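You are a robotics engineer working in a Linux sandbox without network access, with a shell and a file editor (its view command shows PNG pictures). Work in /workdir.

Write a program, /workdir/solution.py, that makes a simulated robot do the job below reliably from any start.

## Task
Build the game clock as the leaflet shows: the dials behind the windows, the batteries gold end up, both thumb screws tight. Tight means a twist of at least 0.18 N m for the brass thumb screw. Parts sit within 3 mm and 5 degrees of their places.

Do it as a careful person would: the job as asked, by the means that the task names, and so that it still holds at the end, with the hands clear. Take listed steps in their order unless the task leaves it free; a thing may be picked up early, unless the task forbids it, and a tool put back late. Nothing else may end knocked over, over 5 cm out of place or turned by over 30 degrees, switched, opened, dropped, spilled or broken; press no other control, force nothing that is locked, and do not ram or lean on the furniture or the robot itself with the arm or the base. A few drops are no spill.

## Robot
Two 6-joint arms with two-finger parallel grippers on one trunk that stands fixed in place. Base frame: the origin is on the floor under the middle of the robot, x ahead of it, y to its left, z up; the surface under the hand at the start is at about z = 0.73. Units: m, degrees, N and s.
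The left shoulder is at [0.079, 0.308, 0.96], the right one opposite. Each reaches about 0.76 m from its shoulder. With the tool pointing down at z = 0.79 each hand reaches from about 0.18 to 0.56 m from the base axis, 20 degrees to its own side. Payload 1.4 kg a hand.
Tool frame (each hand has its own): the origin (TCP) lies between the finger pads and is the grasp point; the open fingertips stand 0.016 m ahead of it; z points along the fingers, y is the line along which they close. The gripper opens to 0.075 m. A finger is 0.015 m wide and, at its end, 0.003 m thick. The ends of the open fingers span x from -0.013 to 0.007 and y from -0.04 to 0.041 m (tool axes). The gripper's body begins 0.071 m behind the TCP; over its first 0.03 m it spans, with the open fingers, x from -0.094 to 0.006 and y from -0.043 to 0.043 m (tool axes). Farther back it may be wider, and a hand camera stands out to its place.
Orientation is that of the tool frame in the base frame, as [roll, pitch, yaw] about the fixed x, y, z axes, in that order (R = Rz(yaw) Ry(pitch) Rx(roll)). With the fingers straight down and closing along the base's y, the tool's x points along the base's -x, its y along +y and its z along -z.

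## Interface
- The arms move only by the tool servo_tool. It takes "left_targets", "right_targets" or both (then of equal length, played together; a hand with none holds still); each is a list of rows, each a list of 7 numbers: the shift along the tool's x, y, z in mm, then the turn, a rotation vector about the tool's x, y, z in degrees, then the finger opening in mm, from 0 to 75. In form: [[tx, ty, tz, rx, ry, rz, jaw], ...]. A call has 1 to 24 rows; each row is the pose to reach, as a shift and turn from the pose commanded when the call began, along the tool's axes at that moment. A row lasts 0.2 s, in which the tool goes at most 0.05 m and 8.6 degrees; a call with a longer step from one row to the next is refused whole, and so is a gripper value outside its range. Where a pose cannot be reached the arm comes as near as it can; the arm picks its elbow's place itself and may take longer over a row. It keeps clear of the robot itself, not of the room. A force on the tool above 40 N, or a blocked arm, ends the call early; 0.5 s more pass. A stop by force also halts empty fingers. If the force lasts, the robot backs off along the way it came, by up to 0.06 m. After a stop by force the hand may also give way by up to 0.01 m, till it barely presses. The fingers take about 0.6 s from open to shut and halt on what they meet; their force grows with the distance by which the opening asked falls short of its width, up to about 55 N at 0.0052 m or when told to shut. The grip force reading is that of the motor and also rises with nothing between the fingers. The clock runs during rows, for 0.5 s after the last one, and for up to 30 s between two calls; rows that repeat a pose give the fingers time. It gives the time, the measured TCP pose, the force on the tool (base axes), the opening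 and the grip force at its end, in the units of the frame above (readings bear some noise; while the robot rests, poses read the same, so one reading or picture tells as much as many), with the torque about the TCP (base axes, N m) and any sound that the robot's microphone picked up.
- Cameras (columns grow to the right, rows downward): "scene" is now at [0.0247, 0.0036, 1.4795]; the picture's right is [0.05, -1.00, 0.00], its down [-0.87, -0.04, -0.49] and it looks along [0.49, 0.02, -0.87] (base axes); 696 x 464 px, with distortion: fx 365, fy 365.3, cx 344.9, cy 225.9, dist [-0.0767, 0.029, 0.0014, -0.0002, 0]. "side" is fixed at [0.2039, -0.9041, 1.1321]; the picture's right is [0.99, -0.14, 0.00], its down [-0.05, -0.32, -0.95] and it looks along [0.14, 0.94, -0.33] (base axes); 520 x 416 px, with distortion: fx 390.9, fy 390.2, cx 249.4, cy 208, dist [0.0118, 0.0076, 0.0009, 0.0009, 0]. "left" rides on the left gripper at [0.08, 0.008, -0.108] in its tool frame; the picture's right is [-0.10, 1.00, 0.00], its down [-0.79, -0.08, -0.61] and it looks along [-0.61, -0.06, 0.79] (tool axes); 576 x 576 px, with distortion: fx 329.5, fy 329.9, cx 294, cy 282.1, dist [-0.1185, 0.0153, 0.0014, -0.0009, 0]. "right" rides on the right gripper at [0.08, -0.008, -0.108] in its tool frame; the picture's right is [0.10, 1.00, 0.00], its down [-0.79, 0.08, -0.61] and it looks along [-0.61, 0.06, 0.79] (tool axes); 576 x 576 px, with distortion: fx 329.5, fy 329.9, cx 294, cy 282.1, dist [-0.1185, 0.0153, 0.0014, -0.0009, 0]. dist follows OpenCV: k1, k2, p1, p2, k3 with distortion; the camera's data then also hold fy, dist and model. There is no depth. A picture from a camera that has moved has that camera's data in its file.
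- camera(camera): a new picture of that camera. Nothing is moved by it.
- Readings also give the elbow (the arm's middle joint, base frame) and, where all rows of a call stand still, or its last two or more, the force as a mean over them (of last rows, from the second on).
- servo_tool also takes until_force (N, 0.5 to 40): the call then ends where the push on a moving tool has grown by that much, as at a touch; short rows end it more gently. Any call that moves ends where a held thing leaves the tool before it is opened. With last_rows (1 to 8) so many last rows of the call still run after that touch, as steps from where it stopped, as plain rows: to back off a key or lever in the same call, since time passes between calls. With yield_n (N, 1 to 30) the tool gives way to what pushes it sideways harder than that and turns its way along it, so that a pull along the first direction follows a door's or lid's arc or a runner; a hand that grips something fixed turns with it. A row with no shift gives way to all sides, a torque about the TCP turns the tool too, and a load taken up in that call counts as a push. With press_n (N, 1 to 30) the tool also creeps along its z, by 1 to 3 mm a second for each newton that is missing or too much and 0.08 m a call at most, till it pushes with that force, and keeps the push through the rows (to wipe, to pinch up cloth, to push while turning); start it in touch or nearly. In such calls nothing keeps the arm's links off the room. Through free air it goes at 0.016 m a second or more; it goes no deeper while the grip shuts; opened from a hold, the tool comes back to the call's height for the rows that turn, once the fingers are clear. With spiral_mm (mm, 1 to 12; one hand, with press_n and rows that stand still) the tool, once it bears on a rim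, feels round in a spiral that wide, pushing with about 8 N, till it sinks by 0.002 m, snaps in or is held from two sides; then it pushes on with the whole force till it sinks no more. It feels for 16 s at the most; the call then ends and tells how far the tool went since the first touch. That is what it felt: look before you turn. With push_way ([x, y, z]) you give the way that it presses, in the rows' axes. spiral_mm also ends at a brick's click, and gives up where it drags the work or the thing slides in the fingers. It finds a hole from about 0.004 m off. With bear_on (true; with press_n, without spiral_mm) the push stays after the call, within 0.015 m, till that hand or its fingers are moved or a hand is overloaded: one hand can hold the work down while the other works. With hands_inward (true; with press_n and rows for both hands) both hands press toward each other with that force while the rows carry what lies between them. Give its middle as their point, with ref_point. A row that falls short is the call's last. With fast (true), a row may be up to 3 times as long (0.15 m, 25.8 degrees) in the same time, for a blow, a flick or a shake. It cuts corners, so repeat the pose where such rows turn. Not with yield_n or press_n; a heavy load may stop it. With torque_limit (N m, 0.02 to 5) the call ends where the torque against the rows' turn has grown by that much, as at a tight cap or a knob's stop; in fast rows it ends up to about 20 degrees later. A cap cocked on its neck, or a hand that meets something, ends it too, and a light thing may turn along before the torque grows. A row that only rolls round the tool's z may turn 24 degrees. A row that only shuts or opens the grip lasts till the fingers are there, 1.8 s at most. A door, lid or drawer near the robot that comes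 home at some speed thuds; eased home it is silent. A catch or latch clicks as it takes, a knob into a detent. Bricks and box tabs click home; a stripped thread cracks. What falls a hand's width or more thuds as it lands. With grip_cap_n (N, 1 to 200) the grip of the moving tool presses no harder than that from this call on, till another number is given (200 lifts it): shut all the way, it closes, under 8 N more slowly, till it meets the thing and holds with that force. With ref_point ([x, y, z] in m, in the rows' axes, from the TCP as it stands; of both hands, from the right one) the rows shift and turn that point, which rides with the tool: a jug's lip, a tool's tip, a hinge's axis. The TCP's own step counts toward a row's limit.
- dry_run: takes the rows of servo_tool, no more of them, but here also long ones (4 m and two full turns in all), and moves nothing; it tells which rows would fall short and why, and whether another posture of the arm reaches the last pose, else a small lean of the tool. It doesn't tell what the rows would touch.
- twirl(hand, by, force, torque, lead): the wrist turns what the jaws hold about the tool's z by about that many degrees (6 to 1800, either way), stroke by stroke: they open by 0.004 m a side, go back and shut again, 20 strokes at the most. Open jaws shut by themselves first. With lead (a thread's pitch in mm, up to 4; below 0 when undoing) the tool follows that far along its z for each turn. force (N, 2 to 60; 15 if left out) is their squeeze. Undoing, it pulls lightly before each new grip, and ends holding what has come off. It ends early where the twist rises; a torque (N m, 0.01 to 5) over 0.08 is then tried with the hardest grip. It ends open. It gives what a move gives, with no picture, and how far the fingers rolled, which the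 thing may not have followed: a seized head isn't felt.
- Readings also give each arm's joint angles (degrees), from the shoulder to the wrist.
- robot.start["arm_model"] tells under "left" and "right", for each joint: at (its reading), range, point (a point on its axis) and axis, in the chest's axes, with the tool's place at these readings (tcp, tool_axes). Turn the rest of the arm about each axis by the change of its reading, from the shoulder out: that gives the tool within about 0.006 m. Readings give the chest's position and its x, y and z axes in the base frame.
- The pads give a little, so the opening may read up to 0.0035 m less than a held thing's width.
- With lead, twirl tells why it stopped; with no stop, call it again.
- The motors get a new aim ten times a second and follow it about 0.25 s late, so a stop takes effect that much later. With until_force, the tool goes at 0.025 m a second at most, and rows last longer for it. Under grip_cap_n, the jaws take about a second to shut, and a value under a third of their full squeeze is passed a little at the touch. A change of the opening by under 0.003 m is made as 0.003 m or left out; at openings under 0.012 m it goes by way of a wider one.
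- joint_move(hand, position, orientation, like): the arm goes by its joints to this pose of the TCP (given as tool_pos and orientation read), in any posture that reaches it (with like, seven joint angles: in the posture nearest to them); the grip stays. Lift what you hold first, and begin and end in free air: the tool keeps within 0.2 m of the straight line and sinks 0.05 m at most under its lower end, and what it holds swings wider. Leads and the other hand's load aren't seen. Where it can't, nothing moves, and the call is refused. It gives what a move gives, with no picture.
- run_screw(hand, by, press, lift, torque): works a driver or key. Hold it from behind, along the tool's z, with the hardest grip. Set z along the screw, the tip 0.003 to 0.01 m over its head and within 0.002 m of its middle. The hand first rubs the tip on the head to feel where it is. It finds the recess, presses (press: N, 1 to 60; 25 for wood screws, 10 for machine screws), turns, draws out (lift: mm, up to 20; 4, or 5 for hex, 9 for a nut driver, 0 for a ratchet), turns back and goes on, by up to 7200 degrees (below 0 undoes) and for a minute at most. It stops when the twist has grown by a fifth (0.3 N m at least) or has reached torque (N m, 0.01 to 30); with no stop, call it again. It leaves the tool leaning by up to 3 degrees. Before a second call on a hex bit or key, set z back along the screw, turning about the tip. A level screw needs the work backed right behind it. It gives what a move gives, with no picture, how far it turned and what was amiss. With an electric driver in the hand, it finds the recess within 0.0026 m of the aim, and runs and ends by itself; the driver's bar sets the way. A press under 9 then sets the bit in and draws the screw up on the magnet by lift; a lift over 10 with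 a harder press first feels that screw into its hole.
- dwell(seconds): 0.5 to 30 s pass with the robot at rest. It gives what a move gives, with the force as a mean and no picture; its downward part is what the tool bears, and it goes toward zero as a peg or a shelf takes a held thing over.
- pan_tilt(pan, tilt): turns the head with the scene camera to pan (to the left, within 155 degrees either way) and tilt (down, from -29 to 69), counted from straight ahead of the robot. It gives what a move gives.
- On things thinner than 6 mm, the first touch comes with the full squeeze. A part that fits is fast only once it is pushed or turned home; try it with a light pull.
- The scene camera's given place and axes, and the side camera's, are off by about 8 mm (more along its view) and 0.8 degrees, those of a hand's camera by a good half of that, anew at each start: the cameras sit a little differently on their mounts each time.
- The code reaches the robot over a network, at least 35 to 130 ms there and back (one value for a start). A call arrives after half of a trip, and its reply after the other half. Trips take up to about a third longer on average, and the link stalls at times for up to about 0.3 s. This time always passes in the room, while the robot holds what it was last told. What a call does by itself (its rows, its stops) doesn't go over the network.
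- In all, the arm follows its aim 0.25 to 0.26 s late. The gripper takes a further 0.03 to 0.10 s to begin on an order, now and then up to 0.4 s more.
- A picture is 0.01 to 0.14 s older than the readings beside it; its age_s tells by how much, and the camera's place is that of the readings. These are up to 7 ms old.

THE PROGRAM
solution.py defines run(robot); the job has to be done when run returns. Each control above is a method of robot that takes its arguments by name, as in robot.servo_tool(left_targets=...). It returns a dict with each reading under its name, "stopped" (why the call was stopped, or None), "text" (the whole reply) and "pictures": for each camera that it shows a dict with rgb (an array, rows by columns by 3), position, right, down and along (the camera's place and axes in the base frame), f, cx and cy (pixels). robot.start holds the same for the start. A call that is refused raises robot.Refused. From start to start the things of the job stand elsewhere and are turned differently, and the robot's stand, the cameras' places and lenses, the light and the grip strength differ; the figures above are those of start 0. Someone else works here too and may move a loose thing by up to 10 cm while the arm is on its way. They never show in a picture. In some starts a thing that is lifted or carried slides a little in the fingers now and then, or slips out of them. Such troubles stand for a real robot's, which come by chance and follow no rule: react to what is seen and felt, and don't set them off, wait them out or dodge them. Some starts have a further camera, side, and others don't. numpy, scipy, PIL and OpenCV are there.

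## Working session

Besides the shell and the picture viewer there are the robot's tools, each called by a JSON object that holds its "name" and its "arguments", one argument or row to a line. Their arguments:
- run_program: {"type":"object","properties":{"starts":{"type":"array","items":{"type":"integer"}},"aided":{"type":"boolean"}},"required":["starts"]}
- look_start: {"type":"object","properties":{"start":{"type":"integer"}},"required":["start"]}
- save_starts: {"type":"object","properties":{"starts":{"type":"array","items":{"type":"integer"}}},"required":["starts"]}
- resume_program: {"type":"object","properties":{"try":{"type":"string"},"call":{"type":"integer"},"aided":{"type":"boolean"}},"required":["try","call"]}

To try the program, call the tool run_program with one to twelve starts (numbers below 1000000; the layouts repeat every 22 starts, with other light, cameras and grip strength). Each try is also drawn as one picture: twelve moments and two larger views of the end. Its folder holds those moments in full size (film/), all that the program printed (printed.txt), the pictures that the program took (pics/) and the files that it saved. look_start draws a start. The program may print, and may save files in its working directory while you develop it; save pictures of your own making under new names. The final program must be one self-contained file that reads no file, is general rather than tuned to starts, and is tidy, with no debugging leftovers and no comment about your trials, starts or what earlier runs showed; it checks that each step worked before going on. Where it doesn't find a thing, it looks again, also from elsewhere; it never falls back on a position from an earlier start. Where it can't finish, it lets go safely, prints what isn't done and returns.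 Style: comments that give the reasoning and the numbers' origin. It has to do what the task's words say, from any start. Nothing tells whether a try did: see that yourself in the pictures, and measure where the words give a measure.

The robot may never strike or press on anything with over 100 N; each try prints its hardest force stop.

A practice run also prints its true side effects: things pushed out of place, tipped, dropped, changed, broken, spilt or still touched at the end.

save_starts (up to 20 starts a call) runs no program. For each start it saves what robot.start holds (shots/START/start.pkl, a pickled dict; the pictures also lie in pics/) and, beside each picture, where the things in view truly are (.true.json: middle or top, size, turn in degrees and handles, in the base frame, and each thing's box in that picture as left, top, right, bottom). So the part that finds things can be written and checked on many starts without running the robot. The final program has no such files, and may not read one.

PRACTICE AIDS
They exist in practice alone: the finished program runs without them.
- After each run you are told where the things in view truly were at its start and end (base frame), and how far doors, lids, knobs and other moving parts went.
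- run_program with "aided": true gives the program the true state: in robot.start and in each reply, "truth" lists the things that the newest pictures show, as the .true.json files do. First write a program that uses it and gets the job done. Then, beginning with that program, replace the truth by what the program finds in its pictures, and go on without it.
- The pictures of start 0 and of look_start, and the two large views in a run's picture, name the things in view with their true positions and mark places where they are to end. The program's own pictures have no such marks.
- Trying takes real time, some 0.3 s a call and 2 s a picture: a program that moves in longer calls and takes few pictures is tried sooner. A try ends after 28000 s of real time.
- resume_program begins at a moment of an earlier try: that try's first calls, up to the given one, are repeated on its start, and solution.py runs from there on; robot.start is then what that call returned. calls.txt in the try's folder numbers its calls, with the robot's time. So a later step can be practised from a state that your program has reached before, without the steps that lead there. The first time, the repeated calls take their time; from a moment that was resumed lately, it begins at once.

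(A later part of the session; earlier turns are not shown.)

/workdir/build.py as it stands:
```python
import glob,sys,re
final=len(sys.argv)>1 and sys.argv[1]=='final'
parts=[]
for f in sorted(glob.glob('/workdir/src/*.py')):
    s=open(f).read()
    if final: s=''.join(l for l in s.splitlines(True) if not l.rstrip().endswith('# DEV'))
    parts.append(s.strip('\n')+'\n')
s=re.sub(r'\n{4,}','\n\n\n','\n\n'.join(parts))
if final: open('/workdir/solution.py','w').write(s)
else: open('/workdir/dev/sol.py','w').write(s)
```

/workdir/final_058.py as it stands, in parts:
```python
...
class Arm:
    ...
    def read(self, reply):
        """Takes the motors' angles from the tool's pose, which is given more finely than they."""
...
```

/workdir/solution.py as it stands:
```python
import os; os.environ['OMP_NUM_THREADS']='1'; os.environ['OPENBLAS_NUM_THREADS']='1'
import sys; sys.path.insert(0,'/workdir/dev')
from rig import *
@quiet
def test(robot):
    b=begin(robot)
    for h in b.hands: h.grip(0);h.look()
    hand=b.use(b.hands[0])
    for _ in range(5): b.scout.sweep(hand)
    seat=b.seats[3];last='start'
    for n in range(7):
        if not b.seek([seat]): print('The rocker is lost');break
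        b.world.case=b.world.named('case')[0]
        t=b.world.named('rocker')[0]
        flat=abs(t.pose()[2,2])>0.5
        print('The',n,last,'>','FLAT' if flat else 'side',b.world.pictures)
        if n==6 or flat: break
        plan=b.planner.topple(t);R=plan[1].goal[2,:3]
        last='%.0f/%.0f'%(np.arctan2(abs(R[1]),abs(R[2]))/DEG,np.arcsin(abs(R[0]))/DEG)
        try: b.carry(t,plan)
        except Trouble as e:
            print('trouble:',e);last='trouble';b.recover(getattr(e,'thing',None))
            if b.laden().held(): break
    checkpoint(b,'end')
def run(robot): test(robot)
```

{"name": "run_program", "arguments": {
  "starts": [11,77,209,231,55,187,143,253,121,33]
}}

```text
start 11: the program ran to its end; ended at 122 s after 66 calls; force stops 0; side effects: none; picture: runs/061_start11/film.png
truly, at the start (base frame, m): wooden clock case middle [0.576, 0.162, 0.782], turned -130.0 degrees; clear dial pane middle [0.622, 0.407, 0.778], turned -103.0 degrees; clock movement middle [0.377, 0.665, 0.768], turned -170.0 degrees; blue battery middle [0.52, 0.318, 0.755], turned -1.0 degrees; black clock plunger middle [0.489, 0.384, 0.75], turned -111.0 degrees; clock movement middle [0.452, -0.156, 0.768], turned 87.0 degrees; blue battery middle [0.537, -0.245, 0.755], turned -115.0 degrees; white clock plunger middle [0.422, 0.102, 0.75], turned 151.0 degrees; orange rocker bar middle [0.357, 0.279, 0.739], turned -155.0 degrees; wooden clock top middle [0.589, -0.064, 0.745], turned 132.0 degrees; brass thumb screw middle [0.479, 0.46, 0.739], turned -105.0 degrees; brass thumb screw middle [0.428, -0.075, 0.739], turned -36.0 degrees; small parts holder middle [0.36, 0.47, 0.741], turned -90.0 degrees; rocker rest middle [0.378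, 0.313, 0.736], turned -61.0 degrees; small parts holder middle [0.36, -0.13, 0.741], turned -90.0 degrees
truly, at the end (base frame, m): wooden clock case middle [0.576, 0.162, 0.782], turned -130.0 degrees; clear dial pane middle [0.622, 0.407, 0.778], turned -103.0 degrees; clock movement middle [0.377, 0.665, 0.768], turned -170.0 degrees; blue battery middle [0.52, 0.318, 0.755], turned -1.0 degrees; black clock plunger middle [0.489, 0.384, 0.75], turned -111.0 degrees; clock movement middle [0.452, -0.156, 0.768], turned 87.0 degrees; blue battery middle [0.537, -0.245, 0.755], turned -115.0 degrees; white clock plunger middle [0.422, 0.102, 0.75], turned 151.0 degrees; orange rocker bar middle [0.416, 0.621, 0.734], turned 10.0 degrees; wooden clock top middle [0.589, -0.064, 0.745], turned 132.0 degrees; brass thumb screw middle [0.479, 0.46, 0.739], turned -105.0 degrees; brass thumb screw middle [0.428, -0.075, 0.739], turned -36.0 degrees; small parts holder middle [0.36, 0.47, 0.741], turned -90.0 degrees; rocker rest middle [0.378, 0.313, 0.736], turned -61.0 degrees; pane holder middle [0.623, 0.407, 0.74], turned -103.0 degrees; small parts holder middle [0.36, -0.13, 0.741], turned -90.0 degrees
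1x The 0 start > side 9 | 1x The 1 0/45 > FLAT 17

start 77: the program ran to its end; ended at 141 s after 68 calls; force stops 0; side effects: none; picture: runs/061_start77/film.png
truly, at the start (base frame, m): wooden clock case middle [0.576, 0.162, 0.782], turned -130.0 degrees; clear dial pane middle [0.622, 0.407, 0.778], turned -103.0 degrees; clock movement middle [0.377, 0.665, 0.768], turned -170.0 degrees; blue battery middle [0.52, 0.318, 0.755], turned -1.0 degrees; black clock plunger middle [0.489, 0.384, 0.75], turned -111.0 degrees; clock movement middle [0.452, -0.156, 0.768], turned 87.0 degrees; blue battery middle [0.537, -0.245, 0.755], turned -115.0 degrees; white clock plunger middle [0.422, 0.102, 0.75], turned 151.0 degrees; orange rocker bar middle [0.357, 0.279, 0.739], turned -155.0 degrees; wooden clock top middle [0.589, -0.064, 0.745], turned 132.0 degrees; brass thumb screw middle [0.479, 0.46, 0.739], turned -105.0 degrees; brass thumb screw middle [0.428, -0.075, 0.739], turned -36.0 degrees; small parts holder middle [0.36, 0.47, 0.741], turned -90.0 degrees; rocker rest middle [0.378, 0.313, 0.736], turned -61.0 degrees; small parts holder middle [0.36, -0.13, 0.741], turned -90.0 degrees
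truly, at the end (base frame, m): wooden clock case middle [0.576, 0.162, 0.782], turned -130.0 degrees; clear dial pane middle [0.622, 0.407, 0.778], turned -103.0 degrees; clock movement middle [0.377, 0.665, 0.768], turned -170.0 degrees; blue battery middle [0.52, 0.318, 0.755], turned -1.0 degrees; black clock plunger middle [0.489, 0.384, 0.75], turned -111.0 degrees; clock movement middle [0.452, -0.156, 0.768], turned 87.0 degrees; blue battery middle [0.537, -0.245, 0.755], turned -115.0 degrees; white clock plunger middle [0.422, 0.102, 0.75], turned 151.0 degrees; orange rocker bar middle [0.41, 0.008, 0.734], turned 5.0 degrees; wooden clock top middle [0.589, -0.064, 0.745], turned 132.0 degrees; brass thumb screw middle [0.479, 0.46, 0.739], turned -105.0 degrees; brass thumb screw middle [0.428, -0.075, 0.739], turned -36.0 degrees; small parts holder middle [0.36, -0.13, 0.741], turned -90.0 degrees; rocker rest middle [0.378, 0.313, 0.736], turned -61.0 degrees; small parts holder middle [0.36, 0.47, 0.741], turned -90.0 degrees
1x The 0 start > side 10 | 1x The 1 0/45 > FLAT 19

start 209: the program ran to its end; ended at 125 s after 63 calls; force stops 0; side effects: none; picture: runs/061_start209/film.png
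truly, at the start (base frame, m): wooden clock case middle [0.576, 0.162, 0.782], turned -130.0 degrees; clear dial pane middle [0.622, 0.407, 0.778], turned -103.0 degrees; clock movement middle [0.377, 0.665, 0.768], turned -170.0 degrees; blue battery middle [0.52, 0.318, 0.755], turned -1.0 degrees; black clock plunger middle [0.489, 0.384, 0.75], turned -111.0 degrees; clock movement middle [0.452, -0.156, 0.768], turned 87.0 degrees; blue battery middle [0.537, -0.245, 0.755], turned -115.0 degrees; white clock plunger middle [0.422, 0.102, 0.75], turned 151.0 degrees; orange rocker bar middle [0.357, 0.279, 0.739], turned -155.0 degrees; wooden clock top middle [0.589, -0.064, 0.745], turned 132.0 degrees; brass thumb screw middle [0.479, 0.46, 0.739], turned -105.0 degrees; brass thumb screw middle [0.428, -0.075, 0.739], turned -36.0 degrees; small parts holder middle [0.36, 0.47, 0.741], turned -90.0 degrees; rocker rest middle [0.378, 0.313, 0.736], turned -61.0 degrees; small parts holder middle [0.36, -0.13, 0.741], turned -90.0 degrees
truly, at the end (base frame, m): wooden clock case middle [0.576, 0.162, 0.782], turned -130.0 degrees; clear dial pane middle [0.622, 0.407, 0.778], turned -103.0 degrees; clock movement middle [0.377, 0.665, 0.768], turned -170.0 degrees; blue battery middle [0.52, 0.318, 0.755], turned -1.0 degrees; black clock plunger middle [0.489, 0.384, 0.75], turned -111.0 degrees; clock movement middle [0.452, -0.156, 0.768], turned 87.0 degrees; blue battery middle [0.537, -0.245, 0.755], turned -115.0 degrees; white clock plunger middle [0.422, 0.102, 0.75], turned 151.0 degrees; orange rocker bar middle [0.513, -0.308, 0.734], turned 163.0 degrees; wooden clock top middle [0.589, -0.064, 0.745], turned 132.0 degrees; brass thumb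 screw middle [0.479, 0.46, 0.739], turned -105.0 degrees; brass thumb screw middle [0.428, -0.075, 0.739], turned -36.0 degrees; small parts holder middle [0.36, -0.13, 0.741], turned -90.0 degrees; small parts holder middle [0.36, 0.47, 0.741], turned -90.0 degrees; rocker rest middle [0.378, 0.313, 0.736], turned -61.0 degrees
1x The 0 start > side 9 | 1x The 1 0/45 > FLAT 17

start 231: the program ran to its end; ended at 122 s after 60 calls; force stops 0; side effects: none; picture: runs/061_start231/film.png
truly, at the start (base frame, m): wooden clock case middle [0.576, 0.162, 0.782], turned -130.0 degrees; clear dial pane middle [0.622, 0.407, 0.778], turned -103.0 degrees; clock movement middle [0.377, 0.665, 0.768], turned -170.0 degrees; blue battery middle [0.52, 0.318, 0.755], turned -1.0 degrees; black clock plunger middle [0.489, 0.384, 0.75], turned -111.0 degrees; clock movement middle [0.452, -0.156, 0.768], turned 87.0 degrees; blue battery middle [0.537, -0.245, 0.755], turned -115.0 degrees; white clock plunger middle [0.422, 0.102, 0.75], turned 151.0 degrees; orange rocker bar middle [0.357, 0.279, 0.739], turned -155.0 degrees; wooden clock top middle [0.589, -0.064, 0.745], turned 132.0 degrees; brass thumb screw middle [0.479, 0.46, 0.739], turned -105.0 degrees; brass thumb screw middle [0.428, -0.075, 0.739], turned -36.0 degrees; small parts holder middle [0.36, 0.47, 0.741], turned -90.0 degrees; small parts holder middle [0.36, -0.13, 0.741], turned -90.0 degrees; rocker rest middle [0.378, 0.313, 0.736], turned -61.0 degrees
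truly, at the end (base frame, m): wooden clock case middle [0.576, 0.162, 0.782], turned -130.0 degrees; clear dial pane middle [0.622, 0.407, 0.778], turned -103.0 degrees; clock movement middle [0.377, 0.665, 0.768], turned -170.0 degrees; blue battery middle [0.52, 0.318, 0.755], turned -1.0 degrees; black clock plunger middle [0.489, 0.384, 0.75], turned -111.0 degrees; clock movement middle [0.452, -0.156, 0.768], turned 87.0 degrees; blue battery middle [0.537, -0.245, 0.755], turned -115.0 degrees; white clock plunger middle [0.422, 0.102, 0.75], turned 151.0 degrees; orange rocker bar middle [0.424, -0.262, 0.734], turned -174.0 degrees; wooden clock top middle [0.589, -0.064, 0.745], turned 132.0 degrees; brass thumb screw middle [0.479, 0.46, 0.739], turned -105.0 degrees; brass thumb screw middle [0.428, -0.075, 0.739], turned -36.0 degrees; small parts holder middle [0.36, -0.13, 0.741], turned -90.0 degrees; small parts holder middle [0.36, 0.47, 0.741], turned -90.0 degrees; rocker rest middle [0.378, 0.314, 0.736], turned -61.0 degrees
1x The 0 start > side 7 | 1x The 1 0/45 > FLAT 15

start 55: the program ran to its end; ended at 140 s after 68 calls; force stops 0; side effects: none; picture: runs/061_start55/film.png
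truly, at the start (base frame, m): wooden clock case middle [0.576, 0.162, 0.782], turned -130.0 degrees; clear dial pane middle [0.622, 0.407, 0.778], turned -103.0 degrees; clock movement middle [0.377, 0.665, 0.768], turned -170.0 degrees; blue battery middle [0.52, 0.318, 0.755], turned -1.0 degrees; black clock plunger middle [0.489, 0.384, 0.75], turned -111.0 degrees; clock movement middle [0.452, -0.156, 0.768], turned 87.0 degrees; blue battery middle [0.537, -0.245, 0.755], turned -115.0 degrees; white clock plunger middle [0.422, 0.102, 0.75], turned 151.0 degrees; orange rocker bar middle [0.357, 0.279, 0.739], turned -155.0 degrees; wooden clock top middle [0.589, -0.064, 0.745], turned 132.0 degrees; brass thumb screw middle [0.479, 0.46, 0.739], turned -105.0 degrees; brass thumb screw middle [0.428, -0.075, 0.739], turned -36.0 degrees; small parts holder middle [0.36, -0.13, 0.741], turned -90.0 degrees; small parts holder middle [0.36, 0.47, 0.741], turned -90.0 degrees; rocker rest middle [0.378, 0.313, 0.736], turned -61.0 degrees
truly, at the end (base frame, m): wooden clock case middle [0.576, 0.162, 0.782], turned -130.0 degrees; clear dial pane middle [0.622, 0.407, 0.778], turned -103.0 degrees; clock movement middle [0.377, 0.665, 0.768], turned -170.0 degrees; blue battery middle [0.52, 0.318, 0.755], turned -1.0 degrees; black clock plunger middle [0.489, 0.384, 0.75], turned -111.0 degrees; clock movement middle [0.452, -0.156, 0.768], turned 87.0 degrees; blue battery middle [0.537, -0.245, 0.755], turned -115.0 degrees; white clock plunger middle [0.422, 0.102, 0.75], turned 151.0 degrees; orange rocker bar middle [0.439, 0.569, 0.734], turned -148.0 degrees; wooden clock top middle [0.589, -0.064, 0.745], turned 132.0 degrees; brass thumb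 screw middle [0.479, 0.46, 0.739], turned -105.0 degrees; brass thumb screw middle [0.428, -0.075, 0.739], turned -36.0 degrees; small parts holder middle [0.36, 0.47, 0.741], turned -90.0 degrees; rocker rest middle [0.378, 0.313, 0.736], turned -61.0 degrees; pane holder middle [0.623, 0.407, 0.74], turned -103.0 degrees; small parts holder middle [0.36, -0.13, 0.741], turned -90.0 degrees
1x The 0 start > side 10 | 1x The 1 0/45 > FLAT 18

start 187: the program ran to its end; ended at 342 s after 167 calls; force stops 0; side effects: none; picture: runs/061_start187/film.png
truly, at the start (base frame, m): wooden clock case middle [0.576, 0.162, 0.782], turned -130.0 degrees; clear dial pane middle [0.622, 0.407, 0.778], turned -103.0 degrees; clock movement middle [0.377, 0.665, 0.768], turned -170.0 degrees; blue battery middle [0.52, 0.318, 0.755], turned -1.0 degrees; black clock plunger middle [0.489, 0.384, 0.75], turned -111.0 degrees; clock movement middle [0.452, -0.156, 0.768], turned 87.0 degrees; blue battery middle [0.537, -0.245, 0.755], turned -115.0 degrees; white clock plunger middle [0.422, 0.102, 0.75], turned 151.0 degrees; orange rocker bar middle [0.357, 0.279, 0.739], turned -155.0 degrees; wooden clock top middle [0.589, -0.064, 0.745], turned 132.0 degrees; brass thumb screw middle [0.479, 0.46, 0.739], turned -105.0 degrees; brass thumb screw middle [0.428, -0.075, 0.739], turned -36.0 degrees; small parts holder middle [0.36, -0.13, 0.741], turned -90.0 degrees; small parts holder middle [0.36, 0.47, 0.741], turned -90.0 degrees; rocker rest middle [0.378, 0.313, 0.736], turned -61.0 degrees
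truly, at the end (base frame, m): wooden clock case middle [0.576, 0.162, 0.782], turned -130.0 degrees; clear dial pane middle [0.622, 0.407, 0.778], turned -103.0 degrees; clock movement middle [0.377, 0.665, 0.768], turned -170.0 degrees; blue battery middle [0.52, 0.318, 0.755], turned -1.0 degrees; black clock plunger middle [0.489, 0.384, 0.75], turned -111.0 degrees; clock movement middle [0.452, -0.156, 0.768], turned 87.0 degrees; blue battery middle [0.537, -0.245, 0.755], turned -115.0 degrees; white clock plunger middle [0.422, 0.102, 0.75], turned 151.0 degrees; orange rocker bar middle [0.438, 0.567, 0.734], turned 32.0 degrees; wooden clock top middle [0.589, -0.064, 0.745], turned 132.0 degrees; brass thumb screw middle [0.479, 0.46, 0.739], turned -105.0 degrees; brass thumb screw middle [0.428, -0.075, 0.739], turned -36.0 degrees; small parts holder middle [0.36, 0.47, 0.741], turned -90.0 degrees; pane holder middle [0.623, 0.407, 0.74], turned -103.0 degrees; rocker rest middle [0.378, 0.313, 0.736], turned -61.0 degrees; small parts holder middle [0.36, -0.13, 0.741], turned -90.0 degrees
1x The 0 start > side 9 | 1x The 1 trouble > side 13 | 1x The 2 trouble > side 17 | 1x The 3 0/45 > side 30 | 1x The 4 trouble > side 34 | 1x The 5 0/45 > FLAT 42

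start 143: the program ran to its end; ended at 109 s after 57 calls; force stops 0; side effects: none; picture: runs/061_start143/film.png
truly, at the start (base frame, m): wooden clock case middle [0.576, 0.162, 0.782], turned -130.0 degrees; clear dial pane middle [0.622, 0.407, 0.778], turned -103.0 degrees; clock movement middle [0.377, 0.665, 0.768], turned -170.0 degrees; blue battery middle [0.52, 0.318, 0.755], turned -1.0 degrees; black clock plunger middle [0.489, 0.384, 0.75], turned -111.0 degrees; clock movement middle [0.452, -0.156, 0.768], turned 87.0 degrees; blue battery middle [0.537, -0.245, 0.755], turned -115.0 degrees; white clock plunger middle [0.422, 0.102, 0.75], turned 151.0 degrees; orange rocker bar middle [0.357, 0.279, 0.739], turned -155.0 degrees; wooden clock top middle [0.589, -0.064, 0.745], turned 132.0 degrees; brass thumb screw middle [0.479, 0.46, 0.739], turned -105.0 degrees; brass thumb screw middle [0.428, -0.075, 0.739], turned -36.0 degrees; small parts holder middle [0.36, -0.13, 0.741], turned -90.0 degrees; small parts holder middle [0.36, 0.47, 0.741], turned -90.0 degrees; rocker rest middle [0.378, 0.313, 0.736], turned -61.0 degrees
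truly, at the end (base frame, m): wooden clock case middle [0.576, 0.162, 0.782], turned -130.0 degrees; clear dial pane middle [0.622, 0.407, 0.778], turned -103.0 degrees; clock movement middle [0.377, 0.665, 0.768], turned -170.0 degrees; blue battery middle [0.52, 0.318, 0.755], turned -1.0 degrees; black clock plunger middle [0.489, 0.384, 0.75], turned -111.0 degrees; clock movement middle [0.452, -0.156, 0.768], turned 87.0 degrees; blue battery middle [0.537, -0.245, 0.755], turned -115.0 degrees; white clock plunger middle [0.422, 0.102, 0.75], turned 151.0 degrees; orange rocker bar middle [0.434, -0.247, 0.734], turned -160.0 degrees; wooden clock top middle [0.589, -0.064, 0.745], turned 132.0 degrees; brass thumb screw middle [0.479, 0.46, 0.739], turned -105.0 degrees; brass thumb screw middle [0.428, -0.075, 0.739], turned -36.0 degrees; small parts holder middle [0.36, -0.13, 0.741], turned -90.0 degrees; small parts holder middle [0.36, 0.47, 0.741], turned -90.0 degrees; rocker rest middle [0.378, 0.313, 0.736], turned -61.0 degrees
1x The 0 start > side 8 | 1x The 1 0/45 > FLAT 16

start 253: the program ran to its end; ended at 123 s after 62 calls; force stops 0; side effects: none; picture: runs/061_start253/film.png
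truly, at the start (base frame, m): wooden clock case middle [0.576, 0.162, 0.782], turned -130.0 degrees; clear dial pane middle [0.622, 0.407, 0.778], turned -103.0 degrees; clock movement middle [0.377, 0.665, 0.768], turned -170.0 degrees; blue battery middle [0.52, 0.318, 0.755], turned -1.0 degrees; black clock plunger middle [0.489, 0.384, 0.75], turned -111.0 degrees; clock movement middle [0.452, -0.156, 0.768], turned 87.0 degrees; blue battery middle [0.537, -0.245, 0.755], turned -115.0 degrees; white clock plunger middle [0.422, 0.102, 0.75], turned 151.0 degrees; orange rocker bar middle [0.357, 0.279, 0.739], turned -155.0 degrees; wooden clock top middle [0.589, -0.064, 0.745], turned 132.0 degrees; brass thumb screw middle [0.479, 0.46, 0.739], turned -105.0 degrees; brass thumb screw middle [0.428, -0.075, 0.739], turned -36.0 degrees; small parts holder middle [0.36, -0.13, 0.741], turned -90.0 degrees; small parts holder middle [0.36, 0.47, 0.741], turned -90.0 degrees; rocker rest middle [0.378, 0.313, 0.736], turned -61.0 degrees
truly, at the end (base frame, m): wooden clock case middle [0.576, 0.162, 0.782], turned -130.0 degrees; clear dial pane middle [0.622, 0.407, 0.778], turned -103.0 degrees; clock movement middle [0.377, 0.665, 0.768], turned -170.0 degrees; blue battery middle [0.52, 0.318, 0.755], turned -1.0 degrees; black clock plunger middle [0.489, 0.384, 0.75], turned -111.0 degrees; clock movement middle [0.452, -0.156, 0.768], turned 87.0 degrees; blue battery middle [0.537, -0.245, 0.755], turned -115.0 degrees; white clock plunger middle [0.422, 0.102, 0.75], turned 151.0 degrees; orange rocker bar middle [0.475, -0.326, 0.734], turned -170.0 degrees; wooden clock top middle [0.589, -0.064, 0.745], turned 132.0 degrees; brass thumb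 screw middle [0.479, 0.46, 0.739], turned -105.0 degrees; brass thumb screw middle [0.428, -0.075, 0.739], turned -36.0 degrees; small parts holder middle [0.36, -0.13, 0.741], turned -90.0 degrees; small parts holder middle [0.36, 0.47, 0.741], turned -90.0 degrees; rocker rest middle [0.378, 0.313, 0.736], turned -61.0 degrees
1x The 0 start > side 8 | 1x The 1 0/45 > FLAT 16

start 121: the program ran to its end; ended at 124 s after 58 calls; force stops 0; side effects: none; picture: runs/061_start121/film.png
truly, at the start (base frame, m): wooden clock case middle [0.576, 0.162, 0.782], turned -130.0 degrees; clear dial pane middle [0.622, 0.407, 0.778], turned -103.0 degrees; clock movement middle [0.377, 0.665, 0.768], turned -170.0 degrees; blue battery middle [0.52, 0.318, 0.755], turned -1.0 degrees; black clock plunger middle [0.489, 0.384, 0.75], turned -111.0 degrees; clock movement middle [0.452, -0.156, 0.768], turned 87.0 degrees; blue battery middle [0.537, -0.245, 0.755], turned -115.0 degrees; white clock plunger middle [0.422, 0.102, 0.75], turned 151.0 degrees; orange rocker bar middle [0.357, 0.279, 0.739], turned -155.0 degrees; wooden clock top middle [0.589, -0.064, 0.745], turned 132.0 degrees; brass thumb screw middle [0.479, 0.46, 0.739], turned -105.0 degrees; brass thumb screw middle [0.428, -0.075, 0.739], turned -36.0 degrees; small parts holder middle [0.36, 0.47, 0.741], turned -90.0 degrees; small parts holder middle [0.36, -0.13, 0.741], turned -90.0 degrees; rocker rest middle [0.378, 0.313, 0.736], turned -61.0 degrees
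truly, at the end (base frame, m): wooden clock case middle [0.576, 0.162, 0.782], turned -130.0 degrees; clear dial pane middle [0.622, 0.407, 0.778], turned -103.0 degrees; clock movement middle [0.377, 0.665, 0.768], turned -170.0 degrees; blue battery middle [0.52, 0.318, 0.755], turned -1.0 degrees; black clock plunger middle [0.489, 0.384, 0.75], turned -111.0 degrees; clock movement middle [0.452, -0.156, 0.768], turned 87.0 degrees; blue battery middle [0.537, -0.245, 0.755], turned -115.0 degrees; white clock plunger middle [0.422, 0.102, 0.75], turned 151.0 degrees; orange rocker bar middle [0.467, -0.291, 0.734], turned 162.0 degrees; wooden clock top middle [0.589, -0.064, 0.745], turned 132.0 degrees; brass thumb screw middle [0.479, 0.46, 0.739], turned -105.0 degrees; brass thumb screw middle [0.428, -0.075, 0.739], turned -36.0 degrees; small parts holder middle [0.36, -0.13, 0.741], turned -90.0 degrees; small parts holder middle [0.36, 0.47, 0.741], turned -90.0 degrees; rocker rest middle [0.378, 0.314, 0.736], turned -61.0 degrees
1x The 0 start > side 7 | 1x The 1 0/45 > FLAT 15

start 33: the program ran to its end; ended at 145 s after 74 calls; force stops 0; side effects: none; picture: runs/061_start33/film.png
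truly, at the start (base frame, m): wooden clock case middle [0.576, 0.162, 0.782], turned -130.0 degrees; clear dial pane middle [0.622, 0.407, 0.778], turned -103.0 degrees; clock movement middle [0.377, 0.665, 0.768], turned -170.0 degrees; blue battery middle [0.52, 0.318, 0.755], turned -1.0 degrees; black clock plunger middle [0.489, 0.384, 0.75], turned -111.0 degrees; clock movement middle [0.452, -0.156, 0.768], turned 87.0 degrees; blue battery middle [0.537, -0.245, 0.755], turned -115.0 degrees; white clock plunger middle [0.422, 0.102, 0.75], turned 151.0 degrees; orange rocker bar middle [0.357, 0.279, 0.739], turned -155.0 degrees; wooden clock top middle [0.589, -0.064, 0.745], turned 132.0 degrees; brass thumb screw middle [0.479, 0.46, 0.739], turned -105.0 degrees; brass thumb screw middle [0.428, -0.075, 0.739], turned -36.0 degrees; small parts holder middle [0.36, 0.47, 0.741], turned -90.0 degrees; small parts holder middle [0.36, -0.13, 0.741], turned -90.0 degrees; rocker rest middle [0.378, 0.313, 0.736], turned -61.0 degrees
truly, at the end (base frame, m): wooden clock case middle [0.576, 0.162, 0.782], turned -130.0 degrees; clear dial pane middle [0.622, 0.407, 0.778], turned -103.0 degrees; clock movement middle [0.377, 0.665, 0.768], turned -170.0 degrees; blue battery middle [0.52, 0.318, 0.755], turned -1.0 degrees; black clock plunger middle [0.489, 0.384, 0.75], turned -111.0 degrees; clock movement middle [0.452, -0.156, 0.768], turned 87.0 degrees; blue battery middle [0.537, -0.245, 0.755], turned -115.0 degrees; white clock plunger middle [0.422, 0.102, 0.75], turned 151.0 degrees; orange rocker bar middle [0.454, -0.291, 0.734], turned 161.0 degrees; wooden clock top middle [0.589, -0.064, 0.745], turned 132.0 degrees; brass thumb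 screw middle [0.479, 0.46, 0.739], turned -105.0 degrees; brass thumb screw middle [0.428, -0.075, 0.739], turned -36.0 degrees; small parts holder middle [0.36, -0.13, 0.741], turned -90.0 degrees; small parts holder middle [0.36, 0.47, 0.741], turned -90.0 degrees; rocker rest middle [0.378, 0.314, 0.736], turned -61.0 degrees
1x The 0 start > side 9 | 1x The 1 0/45 > FLAT 18
```

```bash
cd /workdir; python build.py final; diff final_058.py solution.py; awk 'length>120{print FILENAME": "FNR}' solution.py; grep -n "DEV\|say(\|open(\|pickle\|truth\|self.note\|self.log\|\.mark(" solution.py; python -c "import ast,sys;ast.parse(open('solution.py').read());import solution;print('ok')"; python -m pyflakes solution.py 2>/dev/null | head; wc -l solution.py; cp solution.py final_062.py; rm -rf src_062; cp -r src src_062; df -h /workdir | tail -1
```

```text
983a984
>         self.hints = {}  # for a kind: the score and pose of the best guess at it that fell short
1298a1300,1301
>             elif best and not best[4] and best[0].score > self.hints.get(best[1], [0])[0]:
>                 self.hints[best[1]] = best[0].score, best[2]
1351a1355
>         self.hints.pop(kind, None)
2207c2211,2213
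<         for n, i in enumerate(np.argsort(total)[:60]):
---
>         # The rough costs may be wrong for a whole way of lying, so after the best few all are sampled.
>         order = np.argsort(total)[:np.isfinite(total).sum()]
>         for n, i in enumerate(np.r_[order[:12], order[12::len(order) // 48 + 1]]):
2216,2218c2222,2225
<         """The like for a rocker on its side, which no grip can lay flat. It is let go leaning
<         50 degrees, and falls by itself from 33 degrees on."""
<         grips, scene = self.grips["rocker"], self.world.obstacles(thing)
---
>         """The like for a rocker on its side, which no grip can lay flat. It is let go face down,
>         slanting, with its far end on the table. If no grip allows that, it is let go leaning 50
>         degrees sideways; it falls over from 33 degrees on, unless the lower finger rolls it back."""
>         grips, ground, scene = self.grips["rocker"], self.world.ground, self.world.obstacles(thing)
2221,2225c2228,2245
<         places = self.world.rng.permutation(self.places(12))[:1500]
<         places = places[np.argsort(-self.elbow_room("rocker", places, scene, 0.06), kind="stable")[:60]]
<         goals = np.concatenate([alike("rocker", T @ shifted(resting("rocker", (40, 0)), 4 * MM * Z)) for T in places])
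<         costs = take + self.stances(goals[:, None] @ grips.tool, grips.width + NARROW, scene, 3 * MM,
<                                     cost=take.min(0), usable=lambda tools: tools[..., 2, 2] < -0.5)
---
>         # Farther out, it could not be taken up again at every bearing.
>         places = self.world.rng.permutation(self.places(12))
>         places = places[(ground.at(ground.reach, places[:, :3, 3]) < 0.48) & (places[:, 0, 3] > 0.3)][:1500]
>         places = places[np.argsort(-self.elbow_room("rocker", places, scene, 0.04), kind="stable")[:100]]
> 
>         def usable(tools):
>             # The hand lies low and is drawn out backward, so its wrist needs room before the stand.
>             return (tools[..., 2, 2] < -0.3) & ((tools @ inv(FLANGE))[..., 0, 3] > 0.26)
> 
>         for lie in (0, 45), (12, 45), (25, 35), (40, 0):
>             goals = np.concatenate([alike("rocker", T @ shifted(resting("rocker", lie), 3 * MM * Z)) for T in places])
>             costs = take + self.stances(goals[:, None] @ grips.tool, grips.width + NARROW, scene, 3 * MM,
>                                         cost=take.min(0), usable=usable)
>             for h, hand in enumerate(self.hands):
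>                 # An arm that reaches far across comes down on the stand with its elbow.
>                 costs[np.abs(goals[:, 1, 3] - hand.arm.base[1, 3]) > 0.4, h] = np.inf
>             if np.isfinite(costs.min()):
>                 break
2556a2577
>             # It may have tipped either way, so it has to be made out anew.
2557a2579
>             world.hints[thing.kind] = 1, goal
2824a2847
>         self.dead_ends = 0  # plans in a row that have found no way for a part
2876,2878c2899,2901
<         """Looks for what these seats lack: again at all that was seen but once, and over the
<         table, beginning where it has been forgotten. Tells whether all is found."""
<         world, checked, sweeps = self.world, [], 0
---
>         """Looks for what these seats lack: again at all that was seen but once or only guessed,
>         and over the table, beginning where it has been forgotten. Tells whether all is found."""
>         world, checked, guessed, sweeps = self.world, [], 0, 0
2886a2910,2913
>             if (kinds := sorted(world.astray & set(world.hints))) and guessed < 2 + sweeps // 2:
>                 guessed += 1
>                 self.inspect(Thing(kinds[0], 0, world.hints.pop(kinds[0])[1]))
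>                 continue
3041,3042c3068,3072
<         if not np.isfinite(plans[best][0]):
<             if seat.kind != "pane" and any(self.planner.stuck(thing) and self.shove(thing) for thing in things):
---
>         self.dead_ends = 0 if np.isfinite(plans[best][0]) else self.dead_ends + 1
>         if self.dead_ends:
>             # A part that can be gripped, but in no way that leads on, may lie better after a shove.
>             stuck = [t for t in things if self.planner.stuck(t) or self.dead_ends > 2 and not t.root()]
>             if seat.kind != "pane" and any(self.shove(thing) for thing in stuck):
ok
3258 solution.py
/dev/vda        252G   57G   26G  70% /
```

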